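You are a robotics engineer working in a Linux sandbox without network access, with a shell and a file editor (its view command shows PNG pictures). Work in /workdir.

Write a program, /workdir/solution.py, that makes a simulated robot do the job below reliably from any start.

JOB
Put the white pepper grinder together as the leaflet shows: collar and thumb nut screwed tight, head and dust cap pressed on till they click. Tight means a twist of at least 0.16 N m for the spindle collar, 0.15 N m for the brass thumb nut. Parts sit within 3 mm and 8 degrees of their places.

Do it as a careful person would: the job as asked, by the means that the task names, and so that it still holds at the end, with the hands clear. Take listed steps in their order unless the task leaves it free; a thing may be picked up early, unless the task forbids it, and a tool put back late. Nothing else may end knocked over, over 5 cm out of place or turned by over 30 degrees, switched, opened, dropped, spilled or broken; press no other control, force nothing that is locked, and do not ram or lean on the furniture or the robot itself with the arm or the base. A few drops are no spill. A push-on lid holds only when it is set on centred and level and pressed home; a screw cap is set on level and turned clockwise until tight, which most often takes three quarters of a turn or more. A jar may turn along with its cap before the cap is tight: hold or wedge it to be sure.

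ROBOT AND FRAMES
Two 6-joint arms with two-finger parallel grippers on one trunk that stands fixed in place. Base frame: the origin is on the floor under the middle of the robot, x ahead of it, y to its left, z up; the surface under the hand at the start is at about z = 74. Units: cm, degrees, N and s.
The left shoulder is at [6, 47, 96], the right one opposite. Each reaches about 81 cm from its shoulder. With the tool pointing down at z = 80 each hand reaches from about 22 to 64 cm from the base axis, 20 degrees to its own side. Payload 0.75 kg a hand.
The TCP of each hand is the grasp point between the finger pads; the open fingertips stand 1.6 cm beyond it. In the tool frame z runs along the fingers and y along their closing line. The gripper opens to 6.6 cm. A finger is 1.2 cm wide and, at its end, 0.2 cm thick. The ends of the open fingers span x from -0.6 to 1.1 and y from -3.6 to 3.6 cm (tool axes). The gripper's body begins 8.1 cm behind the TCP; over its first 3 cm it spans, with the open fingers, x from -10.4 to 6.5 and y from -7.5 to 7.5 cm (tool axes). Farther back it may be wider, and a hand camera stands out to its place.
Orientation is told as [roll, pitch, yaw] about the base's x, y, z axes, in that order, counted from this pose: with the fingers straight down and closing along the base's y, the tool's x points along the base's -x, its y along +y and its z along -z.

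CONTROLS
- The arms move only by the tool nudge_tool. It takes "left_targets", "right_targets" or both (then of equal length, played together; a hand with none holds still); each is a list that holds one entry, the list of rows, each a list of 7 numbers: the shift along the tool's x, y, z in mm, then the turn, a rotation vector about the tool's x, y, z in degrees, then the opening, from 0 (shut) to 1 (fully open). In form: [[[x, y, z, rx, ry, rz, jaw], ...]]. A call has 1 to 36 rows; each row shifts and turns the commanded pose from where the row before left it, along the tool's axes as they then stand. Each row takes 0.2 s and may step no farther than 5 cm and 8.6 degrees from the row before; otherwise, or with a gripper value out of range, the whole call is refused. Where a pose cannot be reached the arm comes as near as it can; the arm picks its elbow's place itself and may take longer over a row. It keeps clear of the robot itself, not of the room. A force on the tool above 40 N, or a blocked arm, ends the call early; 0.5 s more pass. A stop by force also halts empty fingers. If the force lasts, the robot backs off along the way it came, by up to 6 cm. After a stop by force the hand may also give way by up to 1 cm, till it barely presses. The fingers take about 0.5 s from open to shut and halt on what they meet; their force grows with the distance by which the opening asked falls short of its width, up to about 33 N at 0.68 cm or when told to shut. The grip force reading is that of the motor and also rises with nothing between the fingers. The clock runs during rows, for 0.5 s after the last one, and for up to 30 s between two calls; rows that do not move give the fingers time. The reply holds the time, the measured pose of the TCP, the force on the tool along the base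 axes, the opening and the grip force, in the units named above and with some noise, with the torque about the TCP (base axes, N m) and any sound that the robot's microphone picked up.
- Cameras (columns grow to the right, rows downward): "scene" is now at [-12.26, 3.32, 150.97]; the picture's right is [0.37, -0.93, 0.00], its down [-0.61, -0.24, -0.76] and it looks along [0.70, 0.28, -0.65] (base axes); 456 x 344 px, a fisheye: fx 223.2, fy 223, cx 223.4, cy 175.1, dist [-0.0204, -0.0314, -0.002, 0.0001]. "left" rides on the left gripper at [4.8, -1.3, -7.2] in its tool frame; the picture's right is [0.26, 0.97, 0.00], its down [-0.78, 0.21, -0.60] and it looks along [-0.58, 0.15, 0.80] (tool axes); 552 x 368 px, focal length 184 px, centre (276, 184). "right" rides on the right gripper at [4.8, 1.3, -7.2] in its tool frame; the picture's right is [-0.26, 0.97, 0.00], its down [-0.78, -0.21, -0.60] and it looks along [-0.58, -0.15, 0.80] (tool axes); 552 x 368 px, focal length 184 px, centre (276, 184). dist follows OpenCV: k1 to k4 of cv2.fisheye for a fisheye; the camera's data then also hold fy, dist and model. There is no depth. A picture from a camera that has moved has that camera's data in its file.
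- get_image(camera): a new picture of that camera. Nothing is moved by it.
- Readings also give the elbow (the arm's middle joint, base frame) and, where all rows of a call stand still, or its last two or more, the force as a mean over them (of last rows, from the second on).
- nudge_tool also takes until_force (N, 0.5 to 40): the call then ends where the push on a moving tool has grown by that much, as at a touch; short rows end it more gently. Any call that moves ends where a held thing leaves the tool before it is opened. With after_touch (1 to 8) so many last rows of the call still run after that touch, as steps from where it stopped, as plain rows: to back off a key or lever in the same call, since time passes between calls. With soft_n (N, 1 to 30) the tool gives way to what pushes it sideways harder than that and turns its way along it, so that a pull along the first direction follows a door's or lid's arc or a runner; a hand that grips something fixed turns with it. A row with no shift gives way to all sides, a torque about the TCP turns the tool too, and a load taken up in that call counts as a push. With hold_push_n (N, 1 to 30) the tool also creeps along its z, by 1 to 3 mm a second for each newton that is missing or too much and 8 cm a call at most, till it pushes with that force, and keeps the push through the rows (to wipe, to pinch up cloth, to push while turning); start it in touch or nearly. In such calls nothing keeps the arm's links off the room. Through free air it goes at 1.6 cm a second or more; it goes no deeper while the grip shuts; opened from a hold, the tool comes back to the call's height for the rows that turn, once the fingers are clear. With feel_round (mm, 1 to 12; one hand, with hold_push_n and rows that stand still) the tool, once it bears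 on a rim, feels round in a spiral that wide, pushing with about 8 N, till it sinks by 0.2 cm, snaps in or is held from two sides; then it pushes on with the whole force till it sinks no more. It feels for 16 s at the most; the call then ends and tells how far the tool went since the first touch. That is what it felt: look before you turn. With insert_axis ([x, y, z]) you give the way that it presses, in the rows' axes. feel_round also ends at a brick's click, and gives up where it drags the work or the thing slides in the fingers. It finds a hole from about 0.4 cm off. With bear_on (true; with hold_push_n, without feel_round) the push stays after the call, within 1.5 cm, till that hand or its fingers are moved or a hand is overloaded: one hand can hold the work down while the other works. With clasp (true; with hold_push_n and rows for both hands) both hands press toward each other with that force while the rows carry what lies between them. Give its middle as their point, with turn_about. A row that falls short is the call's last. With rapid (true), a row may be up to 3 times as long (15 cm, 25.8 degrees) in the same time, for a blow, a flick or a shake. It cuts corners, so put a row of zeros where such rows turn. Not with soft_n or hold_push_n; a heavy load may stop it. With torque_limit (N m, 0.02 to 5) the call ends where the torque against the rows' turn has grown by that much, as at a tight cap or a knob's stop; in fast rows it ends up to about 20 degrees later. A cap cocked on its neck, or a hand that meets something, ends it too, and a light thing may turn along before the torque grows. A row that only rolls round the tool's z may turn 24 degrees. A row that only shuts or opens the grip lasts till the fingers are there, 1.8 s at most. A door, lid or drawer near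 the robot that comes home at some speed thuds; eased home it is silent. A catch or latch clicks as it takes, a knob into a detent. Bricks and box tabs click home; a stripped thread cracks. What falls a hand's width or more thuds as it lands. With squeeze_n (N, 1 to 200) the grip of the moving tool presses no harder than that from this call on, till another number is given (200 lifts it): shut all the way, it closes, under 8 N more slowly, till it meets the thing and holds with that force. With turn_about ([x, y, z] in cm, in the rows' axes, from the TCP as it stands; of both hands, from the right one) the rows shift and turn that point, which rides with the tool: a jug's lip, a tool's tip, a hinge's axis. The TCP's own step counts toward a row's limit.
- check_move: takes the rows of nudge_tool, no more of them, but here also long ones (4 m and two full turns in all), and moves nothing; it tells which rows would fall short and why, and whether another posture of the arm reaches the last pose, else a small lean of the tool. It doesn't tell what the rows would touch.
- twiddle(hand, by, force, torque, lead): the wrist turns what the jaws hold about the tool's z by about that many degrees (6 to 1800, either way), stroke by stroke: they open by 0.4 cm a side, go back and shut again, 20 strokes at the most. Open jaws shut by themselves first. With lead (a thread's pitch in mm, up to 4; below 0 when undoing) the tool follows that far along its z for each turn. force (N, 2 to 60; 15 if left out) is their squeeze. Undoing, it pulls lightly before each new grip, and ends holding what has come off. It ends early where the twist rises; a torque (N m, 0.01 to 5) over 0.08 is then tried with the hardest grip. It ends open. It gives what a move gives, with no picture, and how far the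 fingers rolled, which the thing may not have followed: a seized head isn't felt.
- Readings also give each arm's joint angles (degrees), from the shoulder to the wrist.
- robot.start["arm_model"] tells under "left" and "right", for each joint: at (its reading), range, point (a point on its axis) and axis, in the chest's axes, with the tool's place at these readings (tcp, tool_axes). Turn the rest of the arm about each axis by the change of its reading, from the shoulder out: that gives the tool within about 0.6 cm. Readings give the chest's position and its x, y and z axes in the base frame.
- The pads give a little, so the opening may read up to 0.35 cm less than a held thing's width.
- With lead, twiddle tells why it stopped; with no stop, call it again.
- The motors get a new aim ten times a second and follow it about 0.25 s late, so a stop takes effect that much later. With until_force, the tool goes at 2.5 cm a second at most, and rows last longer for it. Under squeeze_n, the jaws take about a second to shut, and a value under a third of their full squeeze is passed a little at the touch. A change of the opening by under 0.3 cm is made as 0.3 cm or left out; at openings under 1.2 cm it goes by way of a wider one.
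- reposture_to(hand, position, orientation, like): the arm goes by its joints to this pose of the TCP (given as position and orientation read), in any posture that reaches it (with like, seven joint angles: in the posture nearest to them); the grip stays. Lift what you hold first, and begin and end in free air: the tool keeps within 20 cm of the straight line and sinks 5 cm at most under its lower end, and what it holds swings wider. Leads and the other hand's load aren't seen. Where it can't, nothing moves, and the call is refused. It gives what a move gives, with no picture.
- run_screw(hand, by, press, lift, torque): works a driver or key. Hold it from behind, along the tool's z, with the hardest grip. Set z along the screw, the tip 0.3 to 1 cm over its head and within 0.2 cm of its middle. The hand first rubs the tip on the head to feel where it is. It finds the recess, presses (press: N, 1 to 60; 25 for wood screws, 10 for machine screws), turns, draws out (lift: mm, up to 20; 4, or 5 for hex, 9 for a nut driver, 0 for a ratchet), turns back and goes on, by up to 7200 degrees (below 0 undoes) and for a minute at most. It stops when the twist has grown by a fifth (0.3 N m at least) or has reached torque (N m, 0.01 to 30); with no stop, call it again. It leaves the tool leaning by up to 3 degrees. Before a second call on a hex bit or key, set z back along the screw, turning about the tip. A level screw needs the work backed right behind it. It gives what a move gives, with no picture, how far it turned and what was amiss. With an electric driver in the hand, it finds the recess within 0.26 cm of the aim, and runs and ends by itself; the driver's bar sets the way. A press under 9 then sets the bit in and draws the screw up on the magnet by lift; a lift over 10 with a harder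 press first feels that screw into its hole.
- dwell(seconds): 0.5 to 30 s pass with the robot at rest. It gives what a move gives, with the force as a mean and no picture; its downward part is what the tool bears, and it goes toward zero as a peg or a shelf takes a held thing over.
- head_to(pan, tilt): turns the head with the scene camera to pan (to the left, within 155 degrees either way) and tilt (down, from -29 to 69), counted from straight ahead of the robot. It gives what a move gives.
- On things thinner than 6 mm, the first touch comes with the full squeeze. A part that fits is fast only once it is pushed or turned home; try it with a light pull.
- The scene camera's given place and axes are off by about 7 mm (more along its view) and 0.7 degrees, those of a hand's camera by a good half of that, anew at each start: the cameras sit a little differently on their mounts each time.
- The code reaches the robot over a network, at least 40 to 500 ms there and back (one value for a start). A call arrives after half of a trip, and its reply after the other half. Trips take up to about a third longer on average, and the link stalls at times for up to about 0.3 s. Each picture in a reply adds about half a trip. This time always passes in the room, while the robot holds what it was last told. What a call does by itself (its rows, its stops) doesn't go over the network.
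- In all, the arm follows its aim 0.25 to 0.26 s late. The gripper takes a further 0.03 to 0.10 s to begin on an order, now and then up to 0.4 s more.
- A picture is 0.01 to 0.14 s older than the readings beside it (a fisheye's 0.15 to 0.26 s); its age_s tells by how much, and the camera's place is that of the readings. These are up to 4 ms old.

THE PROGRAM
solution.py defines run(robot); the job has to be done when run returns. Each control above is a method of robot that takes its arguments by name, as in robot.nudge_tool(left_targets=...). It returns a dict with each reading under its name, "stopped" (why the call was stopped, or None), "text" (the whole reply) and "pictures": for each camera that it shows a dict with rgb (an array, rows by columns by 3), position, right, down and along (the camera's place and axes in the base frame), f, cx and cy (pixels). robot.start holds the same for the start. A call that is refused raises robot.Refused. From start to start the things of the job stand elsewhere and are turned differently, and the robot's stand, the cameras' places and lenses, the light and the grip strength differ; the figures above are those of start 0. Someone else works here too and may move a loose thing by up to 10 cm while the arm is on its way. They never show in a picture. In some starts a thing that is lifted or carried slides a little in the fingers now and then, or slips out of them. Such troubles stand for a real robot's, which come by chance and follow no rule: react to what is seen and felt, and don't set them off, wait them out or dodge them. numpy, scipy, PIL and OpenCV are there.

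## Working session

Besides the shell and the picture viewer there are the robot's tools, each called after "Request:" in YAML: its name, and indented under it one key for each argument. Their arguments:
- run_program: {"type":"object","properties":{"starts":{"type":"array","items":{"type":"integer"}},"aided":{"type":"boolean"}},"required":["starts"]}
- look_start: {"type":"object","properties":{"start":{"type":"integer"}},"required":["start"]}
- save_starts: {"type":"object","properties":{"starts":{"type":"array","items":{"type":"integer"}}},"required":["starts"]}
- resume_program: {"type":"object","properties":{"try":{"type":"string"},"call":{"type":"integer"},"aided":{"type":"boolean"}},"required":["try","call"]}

Start 0 reads:
time: 0.0
left_position: [32.29, 14.6, 104.33]
left_orientation: [0.5, 0.3, -0.1]
left_force: [0.7, 0.4, -0.5]
left_torque: [-0.01, -0.05, -0.01]
left_grip_width: 6.6
left_grip_force: 0.1
left_joint angles: [51.0, 11.8, 0.0, 77.9, -0.1, 90.9, 50.9]
left_elbow: [13.5, 37.7, 124.2]
right_position: [37.15, -19.22, 99.36]
right_orientation: [-0.4, 0.4, 0.1]
right_force: [0.7, 0.3, -0.6]
right_torque: [-0.02, 0.06, 0.0]
right_grip_width: 6.6
right_grip_force: 0.1
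right_joint angles: [41.7, 12.5, 0.0, 86.5, 0.0, 81.6, 41.6]
right_elbow: [15.2, -38.8, 124.0]
chest position: [0.01, 0.01, 96.01]
chest axes: [[1.0, 0.0, 0.0], [0.0, 1.0, 0.0], [0.0, 0.0, 1.0]]
head pan, tilt: [21.5, 40.8]
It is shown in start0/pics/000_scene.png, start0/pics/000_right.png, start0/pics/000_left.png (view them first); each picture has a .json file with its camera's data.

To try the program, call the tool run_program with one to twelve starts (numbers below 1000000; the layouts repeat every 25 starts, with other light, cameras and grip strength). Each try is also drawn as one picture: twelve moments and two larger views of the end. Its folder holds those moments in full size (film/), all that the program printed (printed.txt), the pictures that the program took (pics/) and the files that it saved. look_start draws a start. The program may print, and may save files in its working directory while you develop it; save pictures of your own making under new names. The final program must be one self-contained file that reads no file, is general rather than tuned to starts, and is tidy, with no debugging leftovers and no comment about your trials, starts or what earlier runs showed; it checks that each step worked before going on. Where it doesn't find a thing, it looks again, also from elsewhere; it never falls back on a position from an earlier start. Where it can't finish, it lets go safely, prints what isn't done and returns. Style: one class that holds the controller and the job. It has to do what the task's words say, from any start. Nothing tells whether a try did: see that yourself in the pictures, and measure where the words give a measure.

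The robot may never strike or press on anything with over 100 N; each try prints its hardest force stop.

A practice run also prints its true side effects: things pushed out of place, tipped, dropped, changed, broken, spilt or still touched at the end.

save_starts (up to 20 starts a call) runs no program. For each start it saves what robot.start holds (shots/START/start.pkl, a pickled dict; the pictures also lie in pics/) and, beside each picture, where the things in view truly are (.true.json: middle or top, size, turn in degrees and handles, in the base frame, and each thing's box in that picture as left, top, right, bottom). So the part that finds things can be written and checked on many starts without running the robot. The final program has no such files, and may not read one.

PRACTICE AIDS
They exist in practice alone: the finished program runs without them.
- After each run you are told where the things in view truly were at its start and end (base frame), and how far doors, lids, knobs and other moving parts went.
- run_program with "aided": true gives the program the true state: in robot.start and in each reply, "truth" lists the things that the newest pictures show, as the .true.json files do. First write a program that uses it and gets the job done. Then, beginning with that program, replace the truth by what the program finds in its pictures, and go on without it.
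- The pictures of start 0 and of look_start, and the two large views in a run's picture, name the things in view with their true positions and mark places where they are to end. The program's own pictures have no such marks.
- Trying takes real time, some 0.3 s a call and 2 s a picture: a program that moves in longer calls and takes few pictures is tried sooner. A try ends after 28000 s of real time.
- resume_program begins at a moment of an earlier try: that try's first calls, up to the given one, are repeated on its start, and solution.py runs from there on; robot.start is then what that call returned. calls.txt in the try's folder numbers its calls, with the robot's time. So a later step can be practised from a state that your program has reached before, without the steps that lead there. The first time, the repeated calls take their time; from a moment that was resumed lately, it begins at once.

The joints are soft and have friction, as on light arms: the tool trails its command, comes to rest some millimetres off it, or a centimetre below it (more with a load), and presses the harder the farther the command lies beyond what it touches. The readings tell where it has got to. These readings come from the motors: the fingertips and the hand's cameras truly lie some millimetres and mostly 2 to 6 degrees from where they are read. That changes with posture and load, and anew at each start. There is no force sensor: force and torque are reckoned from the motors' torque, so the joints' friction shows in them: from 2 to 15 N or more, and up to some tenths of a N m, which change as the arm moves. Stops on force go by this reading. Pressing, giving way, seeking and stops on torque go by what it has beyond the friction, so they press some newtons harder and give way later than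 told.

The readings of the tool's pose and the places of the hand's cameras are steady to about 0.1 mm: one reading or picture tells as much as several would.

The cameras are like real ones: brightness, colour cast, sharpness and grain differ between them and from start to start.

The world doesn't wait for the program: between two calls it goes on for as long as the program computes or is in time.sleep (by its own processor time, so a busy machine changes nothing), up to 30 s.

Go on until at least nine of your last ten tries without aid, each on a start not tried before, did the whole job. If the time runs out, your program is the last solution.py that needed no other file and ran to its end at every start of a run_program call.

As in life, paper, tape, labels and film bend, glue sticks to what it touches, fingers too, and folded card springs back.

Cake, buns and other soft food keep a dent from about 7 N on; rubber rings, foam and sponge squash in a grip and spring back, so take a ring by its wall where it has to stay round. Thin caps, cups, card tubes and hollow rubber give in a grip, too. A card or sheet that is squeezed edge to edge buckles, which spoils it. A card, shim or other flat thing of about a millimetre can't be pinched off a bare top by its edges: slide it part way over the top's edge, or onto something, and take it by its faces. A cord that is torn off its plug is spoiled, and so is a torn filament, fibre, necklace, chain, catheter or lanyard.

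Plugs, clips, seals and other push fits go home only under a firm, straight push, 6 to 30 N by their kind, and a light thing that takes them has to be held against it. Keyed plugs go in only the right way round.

```bash
cd /workdir; ls -laR . | head -50; cat start0/pics/*.json; nproc; free -g; python3 -V; pip list 2>/dev/null
```

```text
.:
total 16
drwxr-xr-x  4 agent agent 4096 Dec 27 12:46 .
drwxr-xr-x 22 root  root  4096 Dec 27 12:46 ..
drwxr-xr-x  2 agent agent 4096 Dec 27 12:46 pics
drwxr-xr-x  3 agent agent 4096 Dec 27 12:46 start0

./pics:
total 8
drwxr-xr-x 2 agent agent 4096 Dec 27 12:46 .
drwxr-xr-x 4 agent agent 4096 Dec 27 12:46 ..

./start0:
total 12
drwxr-xr-x 3 agent agent 4096 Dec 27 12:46 .
drwxr-xr-x 4 agent agent 4096 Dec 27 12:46 ..
drwxr-xr-x 2 agent agent 4096 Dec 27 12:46 pics

./start0/pics:
total 776
drwxr-xr-x 2 agent agent   4096 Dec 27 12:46 .
drwxr-xr-x 3 agent agent   4096 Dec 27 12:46 ..
-rw-r--r-- 1 agent agent    194 Jan  1  1970 000_left.json
-rw-r--r-- 1 agent agent 214234 Jan  1  1970 000_left.png
-rw-r--r-- 1 agent agent    199 Jan  1  1970 000_right.json
-rw-r--r-- 1 agent agent 295862 Jan  1  1970 000_right.png
-rw-r--r-- 1 agent agent    271 Jan  1  1970 000_scene.json
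-rw-r--r-- 1 agent agent 256159 Jan  1  1970 000_scene.png
{"position": [27.41, 13.25, 111.64], "right": [-0.2547, 0.967, 0.0114], "down": [0.7797, 0.1984, 0.5939], "along": [0.572, 0.1601, -0.8045], "f": 184.3, "cx": 276.0, "cy": 184.0, "age_s": 0.044}{"position": [32.24, -17.96, 106.59], "right": [0.2553, 0.9669, -0.0079], "down": [0.7802, -0.2011, 0.5923], "along": [0.5711, -0.1575, -0.8057], "f": 184.3, "cx": 276.0, "cy": 184.0, "age_s": 0.024}{"position": [-12.26, 3.32, 150.97], "right": [0.3662, -0.9306, 0.0], "down": [-0.6081, -0.2393, -0.757], "along": [0.7044, 0.2772, -0.6534], "f": 223.2, "cx": 223.4, "cy": 175.1, "fy": 223.0, "dist": [-0.0204, -0.0314, -0.002, 0.0001], "model": "fisheye", "age_s": 0.21}2
               total        used        free      shared  buff/cache   available
Mem:               3           0           3           0           0           3
Swap:              0           0           0
Python 3.13.15
```

View /workdir/start0/pics/000_scene.png

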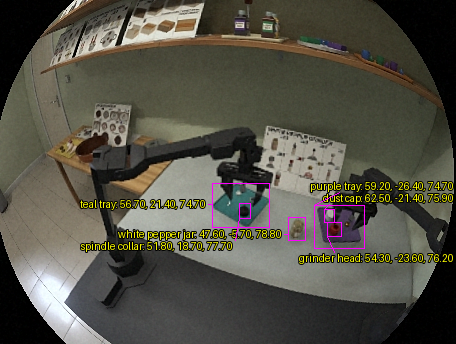

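View /workdir/start0/pics/000_right.png

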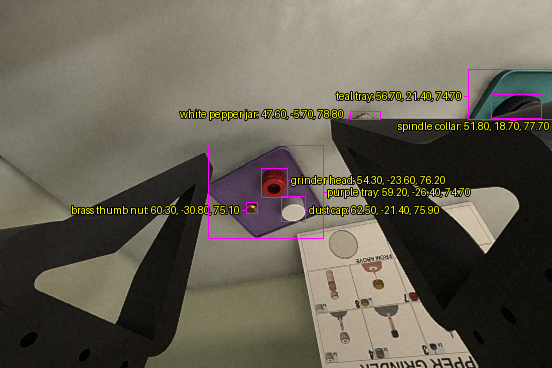

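View /workdir/start0/pics/000_left.png

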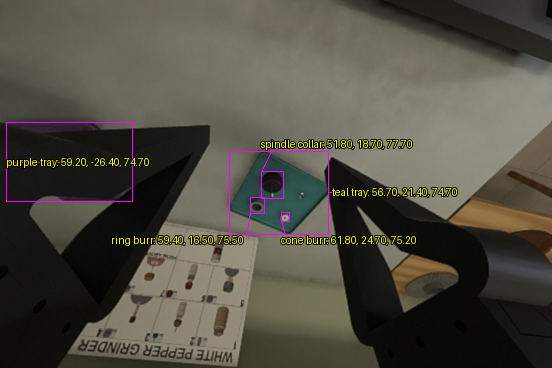

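Request:
save_starts:
  starts: [0,1,2,3,4,5,6,7,8,9,10,11]

```text
shots/0: start.pkl, pics/000_scene.true.json, pics/000_right.true.json, pics/000_left.true.json
shots/1: start.pkl, pics/000_scene.true.json, pics/000_right.true.json, pics/000_left.true.json
shots/2: start.pkl, pics/000_scene.true.json, pics/000_right.true.json, pics/000_left.true.json
shots/3: start.pkl, pics/000_scene.true.json, pics/000_right.true.json, pics/000_left.true.json
shots/4: start.pkl, pics/000_scene.true.json, pics/000_right.true.json, pics/000_left.true.json
shots/5: start.pkl, pics/000_scene.true.json, pics/000_right.true.json, pics/000_left.true.json
shots/6: start.pkl, pics/000_scene.true.json, pics/000_right.true.json, pics/000_left.true.json
shots/7: start.pkl, pics/000_scene.true.json, pics/000_right.true.json, pics/000_left.true.json
shots/8: start.pkl, pics/000_scene.true.json, pics/000_right.true.json, pics/000_left.true.json
shots/9: start.pkl, pics/000_scene.true.json, pics/000_right.true.json, pics/000_left.true.json
shots/10: start.pkl, pics/000_scene.true.json, pics/000_right.true.json, pics/000_left.true.json
shots/11: start.pkl, pics/000_scene.true.json, pics/000_right.true.json, pics/000_left.true.json
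```

Request:
look_start:
  start: 1

```text
time: 0.0
left_position: [26.6, 11.65, 108.96]
left_orientation: [0.6, 0.3, 0.0]
left_force: [0.5, 0.0, 0.0]
left_torque: [-0.04, 0.03, -0.02]
left_grip_width: 6.6
left_grip_force: 0.1
left_joint angles: [59.8, 10.9, 0.0, 70.3, 0.0, 99.5, 59.7]
left_elbow: [11.8, 37.01, 124.29]
right_position: [32.93, -13.08, 104.86]
right_orientation: [-0.5, 0.3, 0.0]
right_force: [0.6, -1.7, -0.1]
right_torque: [0.01, 0.03, 0.03]
right_grip_width: 6.6
right_grip_force: 0.0
right_joint angles: [51.6, 15.1, 0.0, 72.2, 0.0, 93.4, 51.5]
right_elbow: [14.41, -36.4, 123.4]
chest position: [-0.02, -0.02, 96.0]
chest axes: [[1.0, 0.0, 0.0], [0.0, 1.0, 0.0], [0.0, 0.0, 1.0]]
head pan, tilt: [-10.1, 54.5]
pictures: runs/002_start1/pics/000_scene.png, runs/002_start1/pics/000_right.png, runs/002_start1/pics/000_left.png
```

```bash
cd /workdir; ls -R shots/0 runs; cat shots/0/pics/*.true.json; python3 -c "
import pickle
d=pickle.load(open('shots/0/start.pkl','rb'))
for k,v in d.items():
    if k!='pictures': print(k,repr(v))
for k,v in d['pictures'].items():
    print(k,{a:(b if a!='rgb' else b.shape) for a,b in v.items()})
"; python3 -c "
import numpy,scipy,cv2,PIL;print(numpy.__version__,scipy.__version__,cv2.__version__,PIL.__version__)
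import pkgutil;print([m.name for m in pkgutil.iter_modules() if 'site-packages' in str(m.module_finder.path)])"; which gcc g++ cc
```

```text
runs:
002_start1

runs/002_start1:
pics

runs/002_start1/pics:
000_left.json
000_left.png
000_right.json
000_right.png
000_scene.json
000_scene.png

shots/0:
pics
start.pkl

shots/0/pics:
000_left.json
000_left.png
000_left.true.json
000_right.json
000_right.png
000_right.true.json
000_scene.json
000_scene.png
000_scene.true.json
{"time_s": 0.0, "things": [{"name": "white pepper jar", "centre": [47.6, -5.7, 78.8], "size": [5.0, 5.0, 9.7], "yaw": 24.0, "tilt": 0, "foot_top_z": [74.0, 83.7]}, {"name": "cone burr", "centre": [61.8, 24.7, 75.2], "size": [2.2, 2.2, 1.6], "yaw": 74.0, "tilt": 0, "foot_top_z": [74.4, 76.0], "box": [281, 212, 289, 221]}, {"name": "ring burr", "centre": [59.4, 16.5, 75.5], "size": [3.5, 3.5, 2.2], "yaw": 74.0, "tilt": 0, "foot_top_z": [74.4, 76.6], "box": [250, 197, 264, 213]}, {"name": "spindle collar", "centre": [51.8, 18.7, 77.7], "size": [5.0, 5.0, 6.7], "yaw": 74.0, "tilt": 0, "foot_top_z": [74.4, 81.1], "box": [261, 171, 283, 198]}, {"name": "grinder head", "centre": [54.3, -23.6, 76.2], "size": [5.0, 5.0, 3.6], "yaw": 105.0, "tilt": 0, "foot_top_z": [74.4, 78.0]}, {"name": "brass thumb nut", "centre": [60.3, -30.8, 75.1], "size": [2.4, 2.4, 1.5], "yaw": 105.0, "tilt": 0, "foot_top_z": [74.4, 75.9]}, {"name": "dust cap", "centre": [62.5, -21.4, 75.9], "size": [5.2, 5.2, 3.1], "yaw": 105.0, "tilt": 0, "foot_top_z": [74.4, 77.5]}, {"name": "purple tray", "centre": [59.2, -26.4, 74.7], "size": [20.0, 20.0, 1.4], "yaw": -75.0, "tilt": 0, "foot_top_z": [74.0, 75.4], "box": [6, 122, 132, 201]}, {"name": "teal tray", "centre": [56.7, 21.4, 74.7], "size": [20.0, 20.0, 1.4], "yaw": -106.0, "tilt": 0, "foot_top_z":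 [74.0, 75.4], "box": [229, 151, 328, 234]}]}{"time_s": 0.0, "things": [{"name": "white pepper jar", "centre": [47.6, -5.7, 78.8], "size": [5.0, 5.0, 9.7], "yaw": 24.0, "tilt": 0, "foot_top_z": [74.0, 83.7], "box": [350, 111, 380, 119]}, {"name": "cone burr", "centre": [61.8, 24.7, 75.2], "size": [2.2, 2.2, 1.6], "yaw": 74.0, "tilt": 0, "foot_top_z": [74.4, 76.0]}, {"name": "ring burr", "centre": [59.4, 16.5, 75.5], "size": [3.5, 3.5, 2.2], "yaw": 74.0, "tilt": 0, "foot_top_z": [74.4, 76.6]}, {"name": "spindle collar", "centre": [51.8, 18.7, 77.7], "size": [5.0, 5.0, 6.7], "yaw": 74.0, "tilt": 0, "foot_top_z": [74.4, 81.1], "box": [491, 94, 541, 118]}, {"name": "grinder head", "centre": [54.3, -23.6, 76.2], "size": [5.0, 5.0, 3.6], "yaw": 105.0, "tilt": 0, "foot_top_z": [74.4, 78.0], "box": [261, 168, 287, 197]}, {"name": "brass thumb nut", "centre": [60.3, -30.8, 75.1], "size": [2.4, 2.4, 1.5], "yaw": 105.0, "tilt": 0, "foot_top_z": [74.4, 75.9], "box": [246, 202, 257, 213]}, {"name": "dust cap", "centre": [62.5, -21.4, 75.9], "size": [5.2, 5.2, 3.1], "yaw": 105.0, "tilt": 0, "foot_top_z": [74.4, 77.5], "box": [281, 196, 305, 221]}, {"name": "purple tray", "centre": [59.2, -26.4, 74.7], "size": [20.0, 20.0, 1.4], "yaw": -75.0, "tilt": 0, "foot_top_z": [74.0, 75.4], "box": [208, 145, 323, 238]}, {"name": "teal tray", "centre": [56.7, 21.4, 74.7], "size": [20.0, 20.0, 1.4], "yaw": -106.0, "tilt": 0, "foot_top_z": [74.0, 75.4], "box": [468, 69, 552, 119]}]}{"time_s": 0.0, "things": [{"name": "white pepper jar", "centre": [47.6, -5.7, 78.8], "size": [5.0, 5.0, 9.7], "yaw": 24.0, "tilt": 0, "foot_top_z": [74.0, 83.7], "box": [288, 217, 305, 240]}, {"name": "cone burr", "centre": [61.8, 24.7, 75.2], "size": [2.2, 2.2, 1.6], "yaw": 74.0, "tilt": 0, "foot_top_z": [74.4, 76.0]},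 {"name": "ring burr", "centre": [59.4, 16.5, 75.5], "size": [3.5, 3.5, 2.2], "yaw": 74.0, "tilt": 0, "foot_top_z": [74.4, 76.6]}, {"name": "spindle collar", "centre": [51.8, 18.7, 77.7], "size": [5.0, 5.0, 6.7], "yaw": 74.0, "tilt": 0, "foot_top_z": [74.4, 81.1], "box": [239, 203, 250, 218]}, {"name": "grinder head", "centre": [54.3, -23.6, 76.2], "size": [5.0, 5.0, 3.6], "yaw": 105.0, "tilt": 0, "foot_top_z": [74.4, 78.0], "box": [327, 222, 341, 236]}, {"name": "brass thumb nut", "centre": [60.3, -30.8, 75.1], "size": [2.4, 2.4, 1.5], "yaw": 105.0, "tilt": 0, "foot_top_z": [74.4, 75.9]}, {"name": "dust cap", "centre": [62.5, -21.4, 75.9], "size": [5.2, 5.2, 3.1], "yaw": 105.0, "tilt": 0, "foot_top_z": [74.4, 77.5], "box": [324, 209, 334, 222]}, {"name": "purple tray", "centre": [59.2, -26.4, 74.7], "size": [20.0, 20.0, 1.4], "yaw": -75.0, "tilt": 0, "foot_top_z": [74.0, 75.4], "box": [314, 205, 364, 248]}, {"name": "teal tray", "centre": [56.7, 21.4, 74.7], "size": [20.0, 20.0, 1.4], "yaw": -106.0, "tilt": 0, "foot_top_z": [74.0, 75.4], "box": [212, 183, 269, 227]}]}stopped None
text 'time: 0.0\nleft_position: [32.29, 14.6, 104.33]\nleft_orientation: [0.5, 0.3, -0.1]\nleft_force: [0.7, 0.4, -0.5]\nleft_torque: [-0.01, -0.05, -0.01]\nleft_grip_width: 6.6\nleft_grip_force: 0.1\nleft_joint angles: [51.0, 11.8, 0.0, 77.9, -0.1, 90.9, 50.9]\nleft_elbow: [13.5, 37.7, 124.2]\nright_position: [37.15, -19.22, 99.36]\nright_orientation: [-0.4, 0.4, 0.1]\nright_force: [0.7, 0.3, -0.6]\nright_torque: [-0.02, 0.06, 0.0]\nright_grip_width: 6.6\nright_grip_force: 0.1\nright_joint angles: [41.7, 12.5, 0.0, 86.5, 0.0, 81.6, 41.6]\nright_elbow: [15.2, -38.8, 124.0]\nchest position: [0.01, 0.01, 96.01]\nchest axes: [[1.0, 0.0, 0.0], [0.0, 1.0, 0.0], [0.0, 0.0, 1.0]]\nhead pan, tilt: [21.5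, 40.8]'
time 0.0
left_position [32.29, 14.6, 104.33]
left_orientation [0.5, 0.3, -0.1]
left_force [0.7, 0.4, -0.5]
left_torque [-0.01, -0.05, -0.01]
left_grip_width 6.6
left_grip_force 0.1
left_joint angles [51.0, 11.8, 0.0, 77.9, -0.1, 90.9, 50.9]
left_elbow [13.5, 37.7, 124.2]
right_position [37.15, -19.22, 99.36]
right_orientation [-0.4, 0.4, 0.1]
right_force [0.7, 0.3, -0.6]
right_torque [-0.02, 0.06, 0.0]
right_grip_width 6.6
right_grip_force 0.1
right_joint angles [41.7, 12.5, 0.0, 86.5, 0.0, 81.6, 41.6]
right_elbow [15.2, -38.8, 124.0]
chest position [0.01, 0.01, 96.01]
chest axes [[1.0, 0.0, 0.0], [0.0, 1.0, 0.0], [0.0, 0.0, 1.0]]
head pan, tilt [21.5, 40.8]
arm_model {'left': {'at': [50.98, 11.78, 0.0, 77.93, -0.05, 90.95, 50.87], 'range': [[-175.0, 175.0], [-104.0, 70.0], [0.0, 0.0], [2.0, 178.0], [-175.0, 175.0], [-105.0, 126.0], [-175.0, 175.0]], 'point': [[6.0, 47.0, -4.8], [6.0, 47.0, 0.0], [6.0, 47.0, 0.0], [13.53, 37.71, 28.15], [26.12, 22.17, 28.25], [32.42, 14.41, 28.31], [32.35, 14.5, 17.83]], 'axis': [[0.0, 0.0, -1.0], [0.7769, 0.6296, 0.0], [0.0, 0.0, 0.0], [0.7769, 0.6296, 0.0], [-0.6296, 0.7769, -0.0051], [0.7769, 0.6296, 0.0009], [0.0065, -0.0094, 0.9999]], 'slides': [False, False, False, False, False, False, False], 'tcp': [32.29, 14.59, 8.33], 'tool_axes': [[-1.0, 0.001, 0.0057], [0.0011, 1.0, 0.0094], [-0.0057, 0.0094, -0.9999]]}, 'right': {'at': [41.75, 12.49, 0.0, 86.5, -0.04, 81.61, 41.64], 'range': [[-175.0, 175.0], [-104.0, 70.0], [0.0, 0.0], [2.0, 178.0], [-175.0, 175.0], [-105.0, 126.0], [-175.0, 175.0]], 'point': [[6.0, -47.0, -4.81], [6.0, -47.0, 0.0], [6.0, -47.0, 0.0], [15.18, -38.81, 28.0], [29.92, -25.65, 24.87], [37.29, -19.08, 23.31], [37.21, -19.16, 12.84]], 'axis': [[0.0, 0.0, 1.0], [-0.6659, 0.7461, 0.0], [0.0, 0.0, 0.0], [-0.6659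, 0.7461, 0.0], [0.7369, 0.6577, -0.1564], [-0.6659, 0.746, -0.0007], [-0.0074, -0.0075, -0.9999]], 'slides': [False, False, False, False, False, False, False], 'tcp': [37.15, -19.23, 3.34], 'tool_axes': [[-1.0, -0.0012, 0.0066], [-0.0012, 1.0, -0.0075], [-0.0066, -0.0075, -1.0]]}}
scene {'position': array([-12.26,   3.32, 150.97]), 'right': array([ 0.3662, -0.9306,  0.    ]), 'down': array([-0.6081, -0.2393, -0.757 ]), 'along': array([ 0.7044,  0.2772, -0.6534]), 'f': 223.2, 'cx': 223.4, 'cy': 175.1, 'fy': 223.0, 'dist': array([-0.0204, -0.0314, -0.002 ,  0.0001]), 'model': 'fisheye', 'age_s': 0.21, 'rgb': (344, 456, 3)}
right {'position': array([ 32.24, -17.96, 106.59]), 'right': array([ 0.2553,  0.9669, -0.0079]), 'down': array([ 0.7802, -0.2011,  0.5923]), 'along': array([ 0.5711, -0.1575, -0.8057]), 'f': 184.3, 'cx': 276.0, 'cy': 184.0, 'age_s': 0.024, 'rgb': (368, 552, 3)}
left {'position': array([ 27.41,  13.25, 111.64]), 'right': array([-0.2547,  0.967 ,  0.0114]), 'down': array([0.7797, 0.1984, 0.5939]), 'along': array([ 0.572 ,  0.1601, -0.8045]), 'f': 184.3, 'cx': 276.0, 'cy': 184.0, 'age_s': 0.044, 'rgb': (368, 552, 3)}
2.3.5 1.16.1 4.12.0 12.3.0
['OpenGL', 'PIL', 'absl', 'etils', 'fsspec', 'glfw', 'importlib_resources', 'mujoco', 'numpy', 'scipy', 'typing_extensions', 'zipp']which: no gcc in (/usr/local/sbin:/usr/local/bin:/usr/sbin:/usr/bin:/sbin:/bin)
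which: no g++ in (/usr/local/sbin:/usr/local/bin:/usr/sbin:/usr/bin:/sbin:/bin)
which: no cc in (/usr/local/sbin:/usr/local/bin:/usr/sbin:/usr/bin:/sbin:/bin)
```

View /workdir/runs/002_start1/pics/000_scene.png

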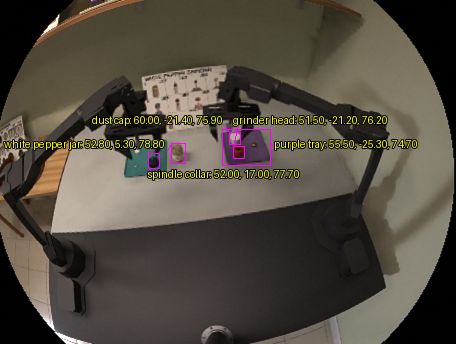

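```bash
cd /workdir; python3 -c "
import json,pickle
for s in range(12):
    t={}
    for c in ['left','right','scene']:
        for th in json.load(open(f'shots/{s}/pics/000_{c}.true.json'))['things']: t[th['name']]=th
    d=pickle.load(open(f'shots/{s}/start.pkl','rb'))
    print(s,d['left_position'],d['right_position'],d['head pan, tilt'],d['chest position'],[round(p['f'],1) for p in d['pictures'].values()])
    for k,v in t.items(): print('   ',k,v['centre'],v['size'],v['yaw'],v['tilt'],v['foot_top_z'],{a:b for a,b in v.items() if a not in ('name','centre','size','yaw','tilt','foot_top_z','box')})
"
python3 -c "
import cv2,numpy as np
ims=[cv2.imread(f'/workdir/shots/{s}/pics/000_scene.png') for s in range(12)]
cv2.imwrite('/tmp/m.png',np.vstack([np.hstack(ims[i*4:i*4+4]) for i in range(3)]))
"
```

```text
0 [32.29, 14.6, 104.33] [37.15, -19.22, 99.36] [21.5, 40.8] [0.01, 0.01, 96.01] [223.2, 184.3, 184.3]
    white pepper jar [47.6, -5.7, 78.8] [5.0, 5.0, 9.7] 24.0 0 [74.0, 83.7] {}
    cone burr [61.8, 24.7, 75.2] [2.2, 2.2, 1.6] 74.0 0 [74.4, 76.0] {}
    ring burr [59.4, 16.5, 75.5] [3.5, 3.5, 2.2] 74.0 0 [74.4, 76.6] {}
    spindle collar [51.8, 18.7, 77.7] [5.0, 5.0, 6.7] 74.0 0 [74.4, 81.1] {}
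    grinder head [54.3, -23.6, 76.2] [5.0, 5.0, 3.6] 105.0 0 [74.4, 78.0] {}
    brass thumb nut [60.3, -30.8, 75.1] [2.4, 2.4, 1.5] 105.0 0 [74.4, 75.9] {}
    dust cap [62.5, -21.4, 75.9] [5.2, 5.2, 3.1] 105.0 0 [74.4, 77.5] {}
    purple tray [59.2, -26.4, 74.7] [20.0, 20.0, 1.4] -75.0 0 [74.0, 75.4] {}
    teal tray [56.7, 21.4, 74.7] [20.0, 20.0, 1.4] -106.0 0 [74.0, 75.4] {}
1 [26.6, 11.65, 108.96] [32.93, -13.08, 104.86] [-10.1, 54.5] [-0.02, -0.02, 96.0] [223.2, 184.3, 184.3]
    white pepper jar [52.8, 5.3, 78.8] [5.0, 5.0, 9.7] -92.0 0 [74.0, 83.7] {}
    coil spring [52.2, 25.5, 74.9] [1.3, 1.3, 1.0] 89.0 0 [74.4, 75.4] {}
    cone burr [60.2, 25.3, 75.2] [2.2, 2.2, 1.6] 89.0 0 [74.4, 76.0] {}
    ring burr [60.0, 16.8, 75.5] [3.5, 3.5, 2.2] 89.0 0 [74.4, 76.6] {}
    spindle collar [52.0, 17.0, 77.7] [5.0, 5.0, 6.7] 89.0 0 [74.4, 81.1] {}
    grinder head [51.5, -21.2, 76.2] [5.0, 5.0, 3.6] 89.0 0 [74.4, 78.0] {}
    brass thumb nut [55.4, -29.8, 75.1] [2.4, 2.4, 1.5] 89.0 0 [74.4, 75.9] {}
    dust cap [60.0, -21.4, 75.9] [5.2, 5.2, 3.1] 89.0 0 [74.4, 77.5] {}
    purple tray [55.5, -25.3, 74.7] [20.0, 20.0, 1.4] -91.0 0 [74.0, 75.4] {}
2 [42.53, 41.75, 104.24] [35.28, -2.92, 99.13] [9.8, 22.9] [0.01, -0.01, 95.98] [223.2, 184.3, 184.3]
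    white pepper jar [53.7, 13.4, 78.8] [5.0, 5.0, 9.7] 86.0 0 [74.0, 83.7] {}
    cone burr [63.2, 36.8, 75.2] [2.2, 2.2, 1.6] 62.0 0 [74.4, 76.0] {}
    ring burr [59.2, 29.2, 75.5] [3.5, 3.5, 2.2] 62.0 0 [74.4, 76.6] {}
    spindle collar [52.2, 33.0, 77.7] [5.0, 5.0, 6.7] 62.0 0 [74.4, 81.1] {}
    grinder head [51.8, -10.0, 76.2] [5.0, 5.0, 3.6] 81.0 0 [74.4, 78.0] {}
    brass thumb nut [54.4, -19.0, 75.1] [2.4, 2.4, 1.5] 81.0 0 [74.4, 75.9] {}
    dust cap [60.2, -11.4, 75.9] [5.2, 5.2, 3.1] 81.0 0 [74.4, 77.5] {}
    purple tray [55.1, -14.6, 74.7] [20.0, 20.0, 1.4] -99.0 0 [74.0, 75.4] {}
    teal tray [57.6, 34.6, 74.7] [20.0, 20.0, 1.4] -118.0 0 [74.0, 75.4] {}
3 [41.08, 28.24, 102.58] [28.36, -6.02, 105.4] [-0.6, 47.8] [0.01, -0.0, 96.01] [223.2, 184.3, 184.3]
    white pepper jar [50.1, 9.2, 78.8] [5.0, 5.0, 9.7] 85.0 0 [74.0, 83.7] {}
    cone burr [61.9, 36.1, 75.2] [2.2, 2.2, 1.6] 72.0 0 [74.4, 76.0] {}
    ring burr [59.3, 28.0, 75.5] [3.5, 3.5, 2.2] 72.0 0 [74.4, 76.6] {}
    spindle collar [51.7, 30.4, 77.7] [5.0, 5.0, 6.7] 72.0 0 [74.4, 81.1] {}
    grinder head [50.5, -12.4, 76.2] [5.0, 5.0, 3.6] 88.0 0 [74.4, 78.0] {}
    brass thumb nut [54.1, -21.0, 75.1] [2.4, 2.4, 1.5] 88.0 0 [74.4, 75.9] {}
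    dust cap [59.0, -12.7, 75.9] [5.2, 5.2, 3.1] 88.0 0 [74.4, 77.5] {}
    teal tray [56.7, 33.0, 74.7] [20.0, 20.0, 1.4] -108.0 0 [74.0, 75.4] {}
    purple tray [54.3, -16.5, 74.7] [20.0, 20.0, 1.4] -92.0 0 [74.0, 75.4] {}
4 [36.87, 19.75, 102.0] [33.3, -11.92, 104.52] [19.1, 64.9] [0.0, 0.0, 96.0] [223.2, 184.3, 184.3]
    white pepper jar [54.6, -4.7, 78.8] [5.0, 5.0, 9.7] 180.0 0 [74.0, 83.7] {}
    coil spring [51.2, 23.7, 74.9] [1.3, 1.3, 1.0] 92.0 0 [74.4, 75.4] {}
    cone burr [59.2, 23.9, 75.2] [2.2, 2.2, 1.6] 92.0 0 [74.4, 76.0] {}
    ring burr [59.5, 15.4, 75.5] [3.5, 3.5, 2.2] 92.0 0 [74.4, 76.6] {}
    spindle collar [51.5, 15.2, 77.7] [5.0, 5.0, 6.7] 92.0 0 [74.4, 81.1] {}
    grinder head [50.0, -25.4, 76.2] [5.0, 5.0, 3.6] 101.0 0 [74.4, 78.0] {}
    brass thumb nut [55.5, -33.0, 75.1] [2.4, 2.4, 1.5] 101.0 0 [74.4, 75.9] {}
    dust cap [58.4, -23.8, 75.9] [5.2, 5.2, 3.1] 101.0 0 [74.4, 77.5] {}
    teal tray [55.4, 19.3, 74.7] [20.0, 20.0, 1.4] -88.0 0 [74.0, 75.4] {}
    purple tray [54.7, -28.6, 74.7] [20.0, 20.0, 1.4] -79.0 0 [74.0, 75.4] {}
5 [32.43, 14.26, 104.76] [33.72, -10.79, 104.54] [-15.1, 53.1] [-0.03, -0.0, 95.98] [223.2, 184.3, 184.3]
    white pepper jar [48.8, 2.8, 78.8] [5.0, 5.0, 9.7] 168.0 0 [74.0, 83.7] {}
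    cone burr [60.2, 28.9, 75.2] [2.2, 2.2, 1.6] 89.0 0 [74.4, 76.0] {}
    ring burr [60.1, 20.4, 75.5] [3.5, 3.5, 2.2] 89.0 0 [74.4, 76.6] {}
    spindle collar [52.1, 20.5, 77.7] [5.0, 5.0, 6.7] 89.0 0 [74.4, 81.1] {}
    grinder head [52.2, -23.0, 76.2] [5.0, 5.0, 3.6] 103.0 0 [74.4, 78.0] {}
    brass thumb nut [57.9, -30.4, 75.1] [2.4, 2.4, 1.5] 103.0 0 [74.4, 75.9] {}
    dust cap [60.4, -21.1, 75.9] [5.2, 5.2, 3.1] 103.0 0 [74.4, 77.5] {}
    teal tray [56.1, 24.4, 74.7] [20.0, 20.0, 1.4] -91.0 0 [74.0, 75.4] {}
    purple tray [56.9, -26.0, 74.7] [20.0, 20.0, 1.4] -77.0 0 [74.0, 75.4] {}
6 [36.08, 21.22, 103.88] [34.38, -8.37, 99.16] [13.7, 37.0] [-0.0, -0.01, 96.0] [223.2, 184.3, 184.3]
    white pepper jar [49.6, 8.9, 78.8] [5.0, 5.0, 9.7] -19.0 0 [74.0, 83.7] {}
    cone burr [60.2, 35.4, 75.2] [2.2, 2.2, 1.6] 85.0 0 [74.4, 76.0] {}
    ring burr [59.4, 27.0, 75.5] [3.5, 3.5, 2.2] 85.0 0 [74.4, 76.6] {}
    spindle collar [51.5, 27.6, 77.7] [5.0, 5.0, 6.7] 85.0 0 [74.4, 81.1] {}
    grinder head [51.8, -13.6, 76.2] [5.0, 5.0, 3.6] 95.0 0 [74.4, 78.0] {}
    brass thumb nut [56.5, -21.7, 75.1] [2.4, 2.4, 1.5] 95.0 0 [74.4, 75.9] {}
    dust cap [60.2, -12.8, 75.9] [5.2, 5.2, 3.1] 95.0 0 [74.4, 77.5] {}
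    purple tray [56.1, -17.2, 74.7] [20.0, 20.0, 1.4] -85.0 0 [74.0, 75.4] {}
    teal tray [55.8, 31.3, 74.7] [20.0, 20.0, 1.4] -95.0 0 [74.0, 75.4] {}
7 [26.77, 11.17, 108.42] [32.92, -12.93, 102.06] [-23.2, 38.6] [-0.01, -0.0, 96.01] [223.2, 184.3, 184.3]
    white pepper jar [55.7, 3.5, 78.8] [5.0, 5.0, 9.7] 169.0 0 [74.0, 83.7] {}
    coil spring [53.7, 29.6, 74.9] [1.3, 1.3, 1.0] 76.0 0 [74.4, 75.4] {}
    cone burr [61.4, 27.6, 75.2] [2.2, 2.2, 1.6] 76.0 0 [74.4, 76.0] {}
    ring burr [59.3, 19.3, 75.5] [3.5, 3.5, 2.2] 76.0 0 [74.4, 76.6] {}
    spindle collar [51.5, 21.3, 77.7] [5.0, 5.0, 6.7] 76.0 0 [74.4, 81.1] {}
    grinder head [50.3, -22.7, 76.2] [5.0, 5.0, 3.6] 91.0 0 [74.4, 78.0] {}
    brass thumb nut [54.4, -31.2, 75.1] [2.4, 2.4, 1.5] 91.0 0 [74.4, 75.9] {}
    dust cap [58.8, -22.6, 75.9] [5.2, 5.2, 3.1] 91.0 0 [74.4, 77.5] {}
    purple tray [54.3, -26.7, 74.7] [20.0, 20.0, 1.4] -89.0 0 [74.0, 75.4] {}
8 [38.14, 17.07, 99.25] [28.2, -6.58, 104.82] [18.0, 36.5] [0.01, 0.02, 96.0] [223.2, 184.3, 184.3]
    white pepper jar [57.3, -2.9, 78.8] [5.0, 5.0, 9.7] -79.0 0 [74.0, 83.7] {}
    coil spring [52.8, 35.3, 74.9] [1.3, 1.3, 1.0] 76.0 0 [74.4, 75.4] {}
    cone burr [60.5, 33.4, 75.2] [2.2, 2.2, 1.6] 76.0 0 [74.4, 76.0] {}
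    ring burr [58.5, 25.1, 75.5] [3.5, 3.5, 2.2] 76.0 0 [74.4, 76.6] {}
    spindle collar [50.7, 27.0, 77.7] [5.0, 5.0, 6.7] 76.0 0 [74.4, 81.1] {}
    grinder head [50.6, -17.0, 76.2] [5.0, 5.0, 3.6] 93.0 0 [74.4, 78.0] {}
    brass thumb nut [55.0, -25.3, 75.1] [2.4, 2.4, 1.5] 93.0 0 [74.4, 75.9] {}
    dust cap [59.1, -16.5, 75.9] [5.2, 5.2, 3.1] 93.0 0 [74.4, 77.5] {}
    teal tray [55.6, 30.0, 74.7] [20.0, 20.0, 1.4] -104.0 0 [74.0, 75.4] {}
    purple tray [54.8, -20.8, 74.7] [20.0, 20.0, 1.4] -87.0 0 [74.0, 75.4] {}
9 [30.66, 17.77, 108.38] [33.58, -11.39, 104.05] [-17.3, 68.8] [0.0, -0.02, 95.99] [223.2, 184.3, 184.3]
    white pepper jar [57.1, -0.7, 78.8] [5.0, 5.0, 9.7] -96.0 0 [74.0, 83.7] {}
    cone burr [62.0, 36.8, 75.2] [2.2, 2.2, 1.6] 65.0 0 [74.4, 76.0] {}
    ring burr [58.3, 29.1, 75.5] [3.5, 3.5, 2.2] 65.0 0 [74.4, 76.6] {}
    spindle collar [51.1, 32.6, 77.7] [5.0, 5.0, 6.7] 65.0 0 [74.4, 81.1] {}
    grinder head [52.0, -12.9, 76.2] [5.0, 5.0, 3.6] 92.0 0 [74.4, 78.0] {}
    brass thumb nut [56.4, -21.2, 75.1] [2.4, 2.4, 1.5] 92.0 0 [74.4, 75.9] {}
    dust cap [60.5, -12.5, 75.9] [5.2, 5.2, 3.1] 92.0 0 [74.4, 77.5] {}
    purple tray [56.2, -16.7, 74.7] [20.0, 20.0, 1.4] -88.0 0 [74.0, 75.4] {}
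10 [34.82, 28.59, 111.1] [28.87, -2.83, 104.61] [11.4, 56.6] [0.01, 0.01, 96.01] [223.2, 184.3, 184.3]
    white pepper jar [61.0, 8.2, 78.8] [5.0, 5.0, 9.7] 67.0 0 [74.0, 83.7] {}
    coil spring [52.7, 36.4, 74.9] [1.3, 1.3, 1.0] 82.0 0 [74.4, 75.4] {}
    cone burr [60.6, 35.3, 75.2] [2.2, 2.2, 1.6] 82.0 0 [74.4, 76.0] {}
    ring burr [59.4, 26.9, 75.5] [3.5, 3.5, 2.2] 82.0 0 [74.4, 76.6] {}
    spindle collar [51.5, 28.0, 77.7] [5.0, 5.0, 6.7] 82.0 0 [74.4, 81.1] {}
    grinder head [52.3, -9.6, 76.2] [5.0, 5.0, 3.6] 73.0 0 [74.4, 78.0] {}
    brass thumb nut [53.7, -18.9, 75.1] [2.4, 2.4, 1.5] 73.0 0 [74.4, 75.9] {}
    dust cap [60.5, -12.1, 75.9] [5.2, 5.2, 3.1] 73.0 0 [74.4, 77.5] {}
    purple tray [55.0, -14.6, 74.7] [20.0, 20.0, 1.4] -107.0 0 [74.0, 75.4] {}
    teal tray [56.0, 31.4, 74.7] [20.0, 20.0, 1.4] -98.0 0 [74.0, 75.4] {}
11 [32.76, 26.1, 109.2] [28.25, -6.56, 106.66] [14.8, 31.1] [-0.02, -0.02, 96.02] [223.2, 184.3, 184.3]
    white pepper jar [58.5, 12.7, 78.8] [5.0, 5.0, 9.7] 124.0 0 [74.0, 83.7] {}
    cone burr [62.4, 35.9, 75.2] [2.2, 2.2, 1.6] 68.0 0 [74.4, 76.0] {}
    ring burr [59.3, 28.0, 75.5] [3.5, 3.5, 2.2] 68.0 0 [74.4, 76.6] {}
    spindle collar [51.8, 30.9, 77.7] [5.0, 5.0, 6.7] 68.0 0 [74.4, 81.1] {}
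    grinder head [52.0, -13.4, 76.2] [5.0, 5.0, 3.6] 96.0 0 [74.4, 78.0] {}
    brass thumb nut [56.9, -21.4, 75.1] [2.4, 2.4, 1.5] 96.0 0 [74.4, 75.9] {}
    dust cap [60.5, -12.5, 75.9] [5.2, 5.2, 3.1] 96.0 0 [74.4, 77.5] {}
    teal tray [57.0, 33.2, 74.7] [20.0, 20.0, 1.4] -112.0 0 [74.0, 75.4] {}
    purple tray [56.4, -17.0, 74.7] [20.0, 20.0, 1.4] -84.0 0 [74.0, 75.4] {}
```

View /tmp/m.png

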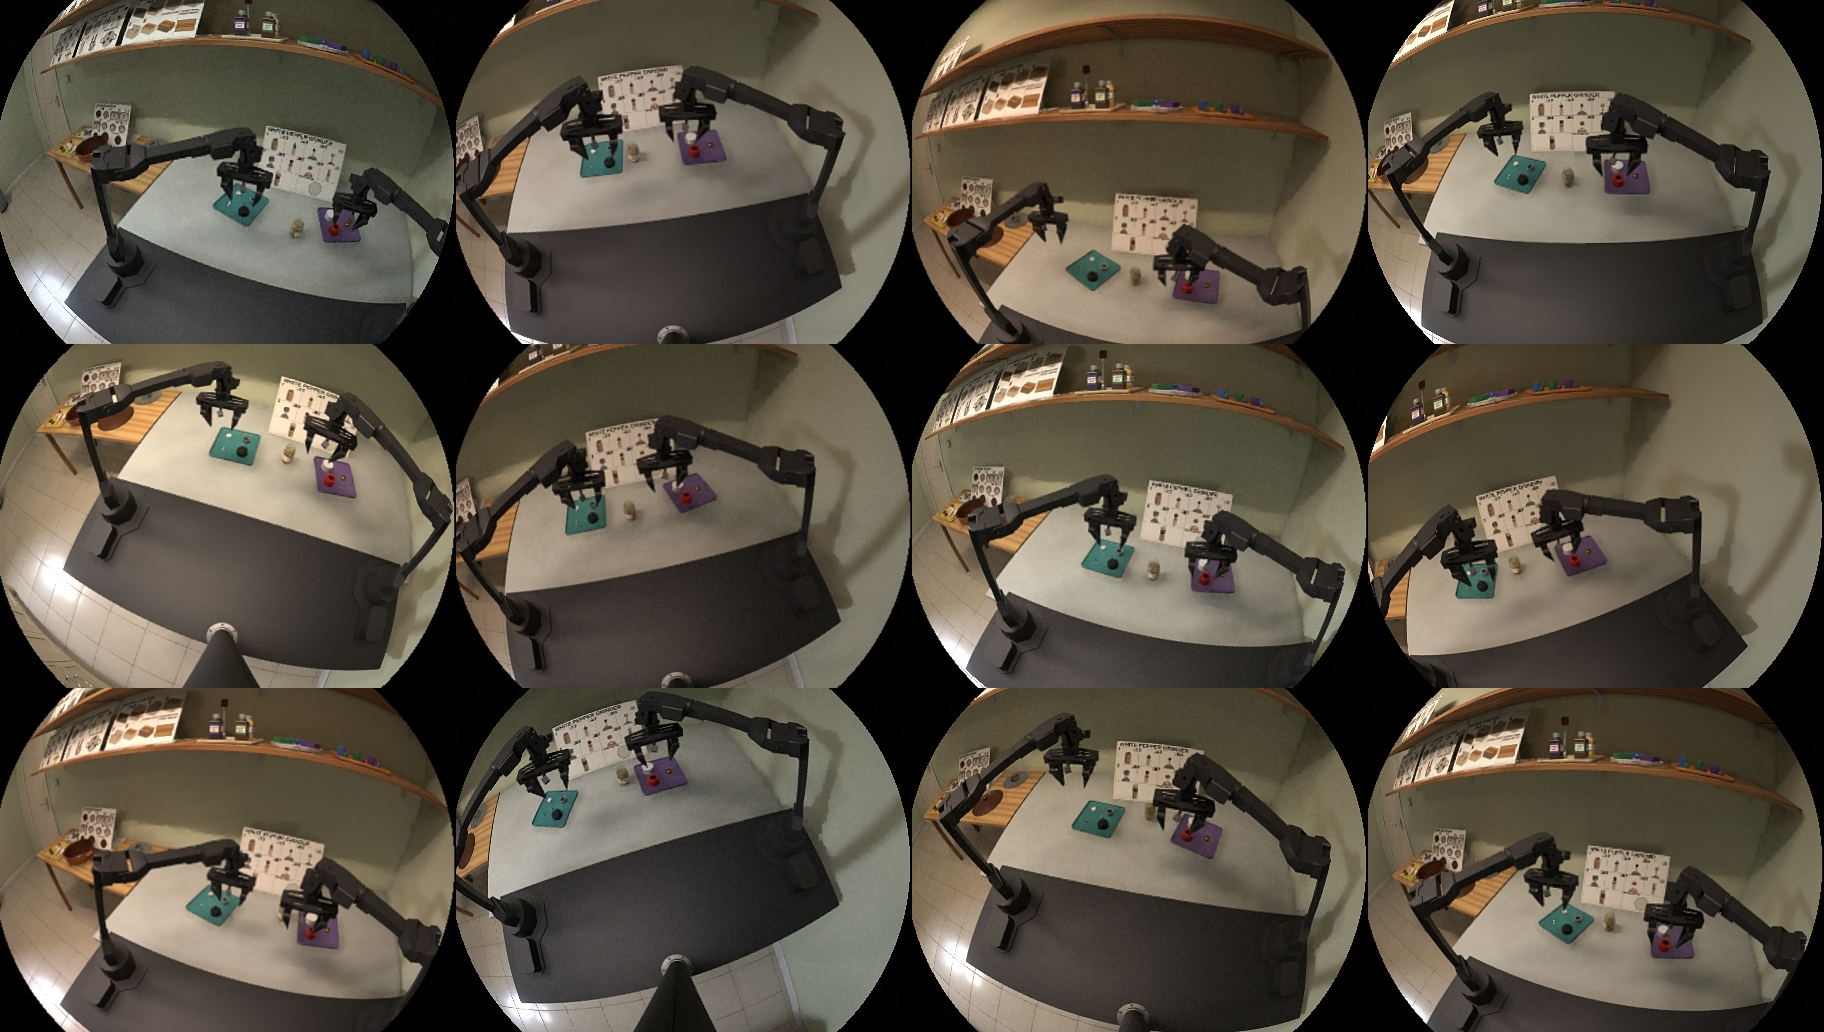

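```bash
mkdir -p /workdir/dev; cd /workdir; cat > dev/base.py <<'EOF'
import numpy as np, pickle, time
from scipy.spatial.transform import Rotation as Rot
R0=np.diag([-1.,1,-1])
def rpy(r,p,y): return Rot.from_euler('xyz',[r,p,y],degrees=True).as_matrix()@R0
def to_rpy(R): return Rot.from_matrix(R@R0).as_euler('xyz',degrees=True)
class B:
    def __init__(s,robot):
        s.r=robot; s.last=robot.start; s.log=[]
        s.cmd={h:(np.array(s.last[h+'_position']),rpy(*s.last[h+'_orientation'])) for h in ('left','right')}
        s.jaw={h:min(1,s.last[h+'_grip_width']/6.6) for h in ('left','right')}
    def call(s,name,**k):
        o=getattr(s.r,name)(**k)
        if 'left_position' in o: s.last=o
        s.log.append((name,k,o))
        return o
    def pose(s,h): return np.array(s.last[h+'_position']),rpy(*s.last[h+'_orientation'])
    def rows(s,h,p,R,jaw=None,step=2.5,ang=7,hold=0):
        p0,Ra=s.cmd[h]; p=np.array(p,float)
        rv=Rot.from_matrix(Ra.T@R).as_rotvec(degrees=True)
        n=int(max(1,np.ceil(np.linalg.norm(p-p0)/step),np.ceil(np.linalg.norm(rv)/ang)))
        j=s.jaw[h] if jaw is None else jaw
        out=[];Rc=Ra
        for i in range(n):
            out.append([*map(float,Rc.T@(p-p0)/n*10),*map(float,rv/n),j])
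            Rc=Rc@Rot.from_rotvec(rv/n,degrees=True).as_matrix()
        out+=[[0,0,0,0,0,0,j]]*hold
        s.cmd[h]=(p,R); s.jaw[h]=j
        return out
    def go(s,h,p,R,jaw=None,step=2.5,ang=7,hold=0,**k):
        rows=s.rows(h,p,R,jaw,step,ang,hold)
        for i in range(0,len(rows),36):
            o=s.call('nudge_tool',**{h+'_targets':[rows[i:i+36]]},**k)
        pp,RR=s.pose(h)
        print(h,'go',np.round(p,2),np.round(to_rpy(R),1),'err',np.round(pp-p,2),np.round(Rot.from_matrix(RR@R.T).as_rotvec(degrees=True),1),'F',o[h+'_force'],'T',o[h+'_torque'],'w',o[h+'_grip_width'],o[h+'_grip_force'],'stop',o['stopped'],'t',o['time'],list(o.get('pictures',{})))
        return o
    def truth(s):
        t={}
        for o in [s.r.start]+[l[2] for l in s.log]:
            for th in o.get('truth',[]) or []: t[th['name']]=th
        return t
    def save(s,name='log.pkl'):
        pickle.dump([('start',{},s.r.start)]+s.log,open(name,'wb'))
EOF
cat > dev/e1.py <<'EOF'
def run(robot):
    b=B(robot)
    print(robot.start.get('truth'))
    print([a for a in dir(robot) if not a.startswith('_')])
    o=b.go('right',[50,-12,100],rpy(0,-25,0))
    print(o['text'])
    o=b.call('get_image',camera='right'); print(o['text'], o.keys())
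    b.go('right',[60,-8,100],rpy(0,-35,10)); b.call('get_image',camera='right')
    b.go('right',[63,-14,97],rpy(0,-35,10)); b.call('get_image',camera='right')
    b.go('right',[63,-2,97],rpy(0,-35,10)); b.call('get_image',camera='right')
    b.go('right',[63,-8,90],rpy(0,-35,10)); b.call('get_image',camera='right')
    b.go('right',[50,-12,100],rpy(0,0,0))
    b.go('right',[47.6,-5.7,89],rpy(0,0,0)); b.call('get_image',camera='right')
    b.go('right',[54.3,-23.6,90],rpy(0,0,0))
    b.go('right',[54.3,-23.6,81],rpy(0,0,0)); b.call('get_image',camera='right')
    b.go('right',[61,-26,81],rpy(0,0,0)); b.call('get_image',camera='right')
    b.go('left',[51.8,18.7,86],rpy(0,0,0)); b.call('get_image',camera='left')
    b.go('left',[59.4,16.5,86],rpy(0,0,0))
    b.go('left',[61,18,80],rpy(0,0,0)); b.call('get_image',camera='left')
    b.go('left',[61.8,24.7,79],rpy(0,0,0)); b.call('get_image',camera='left')
    b.go('left',[54.1,26.9,79],rpy(0,0,0)); b.call('get_image',camera='left')
    b.save()
EOF
cat dev/base.py dev/e1.py > solution.py
```

```text
(no output)
```

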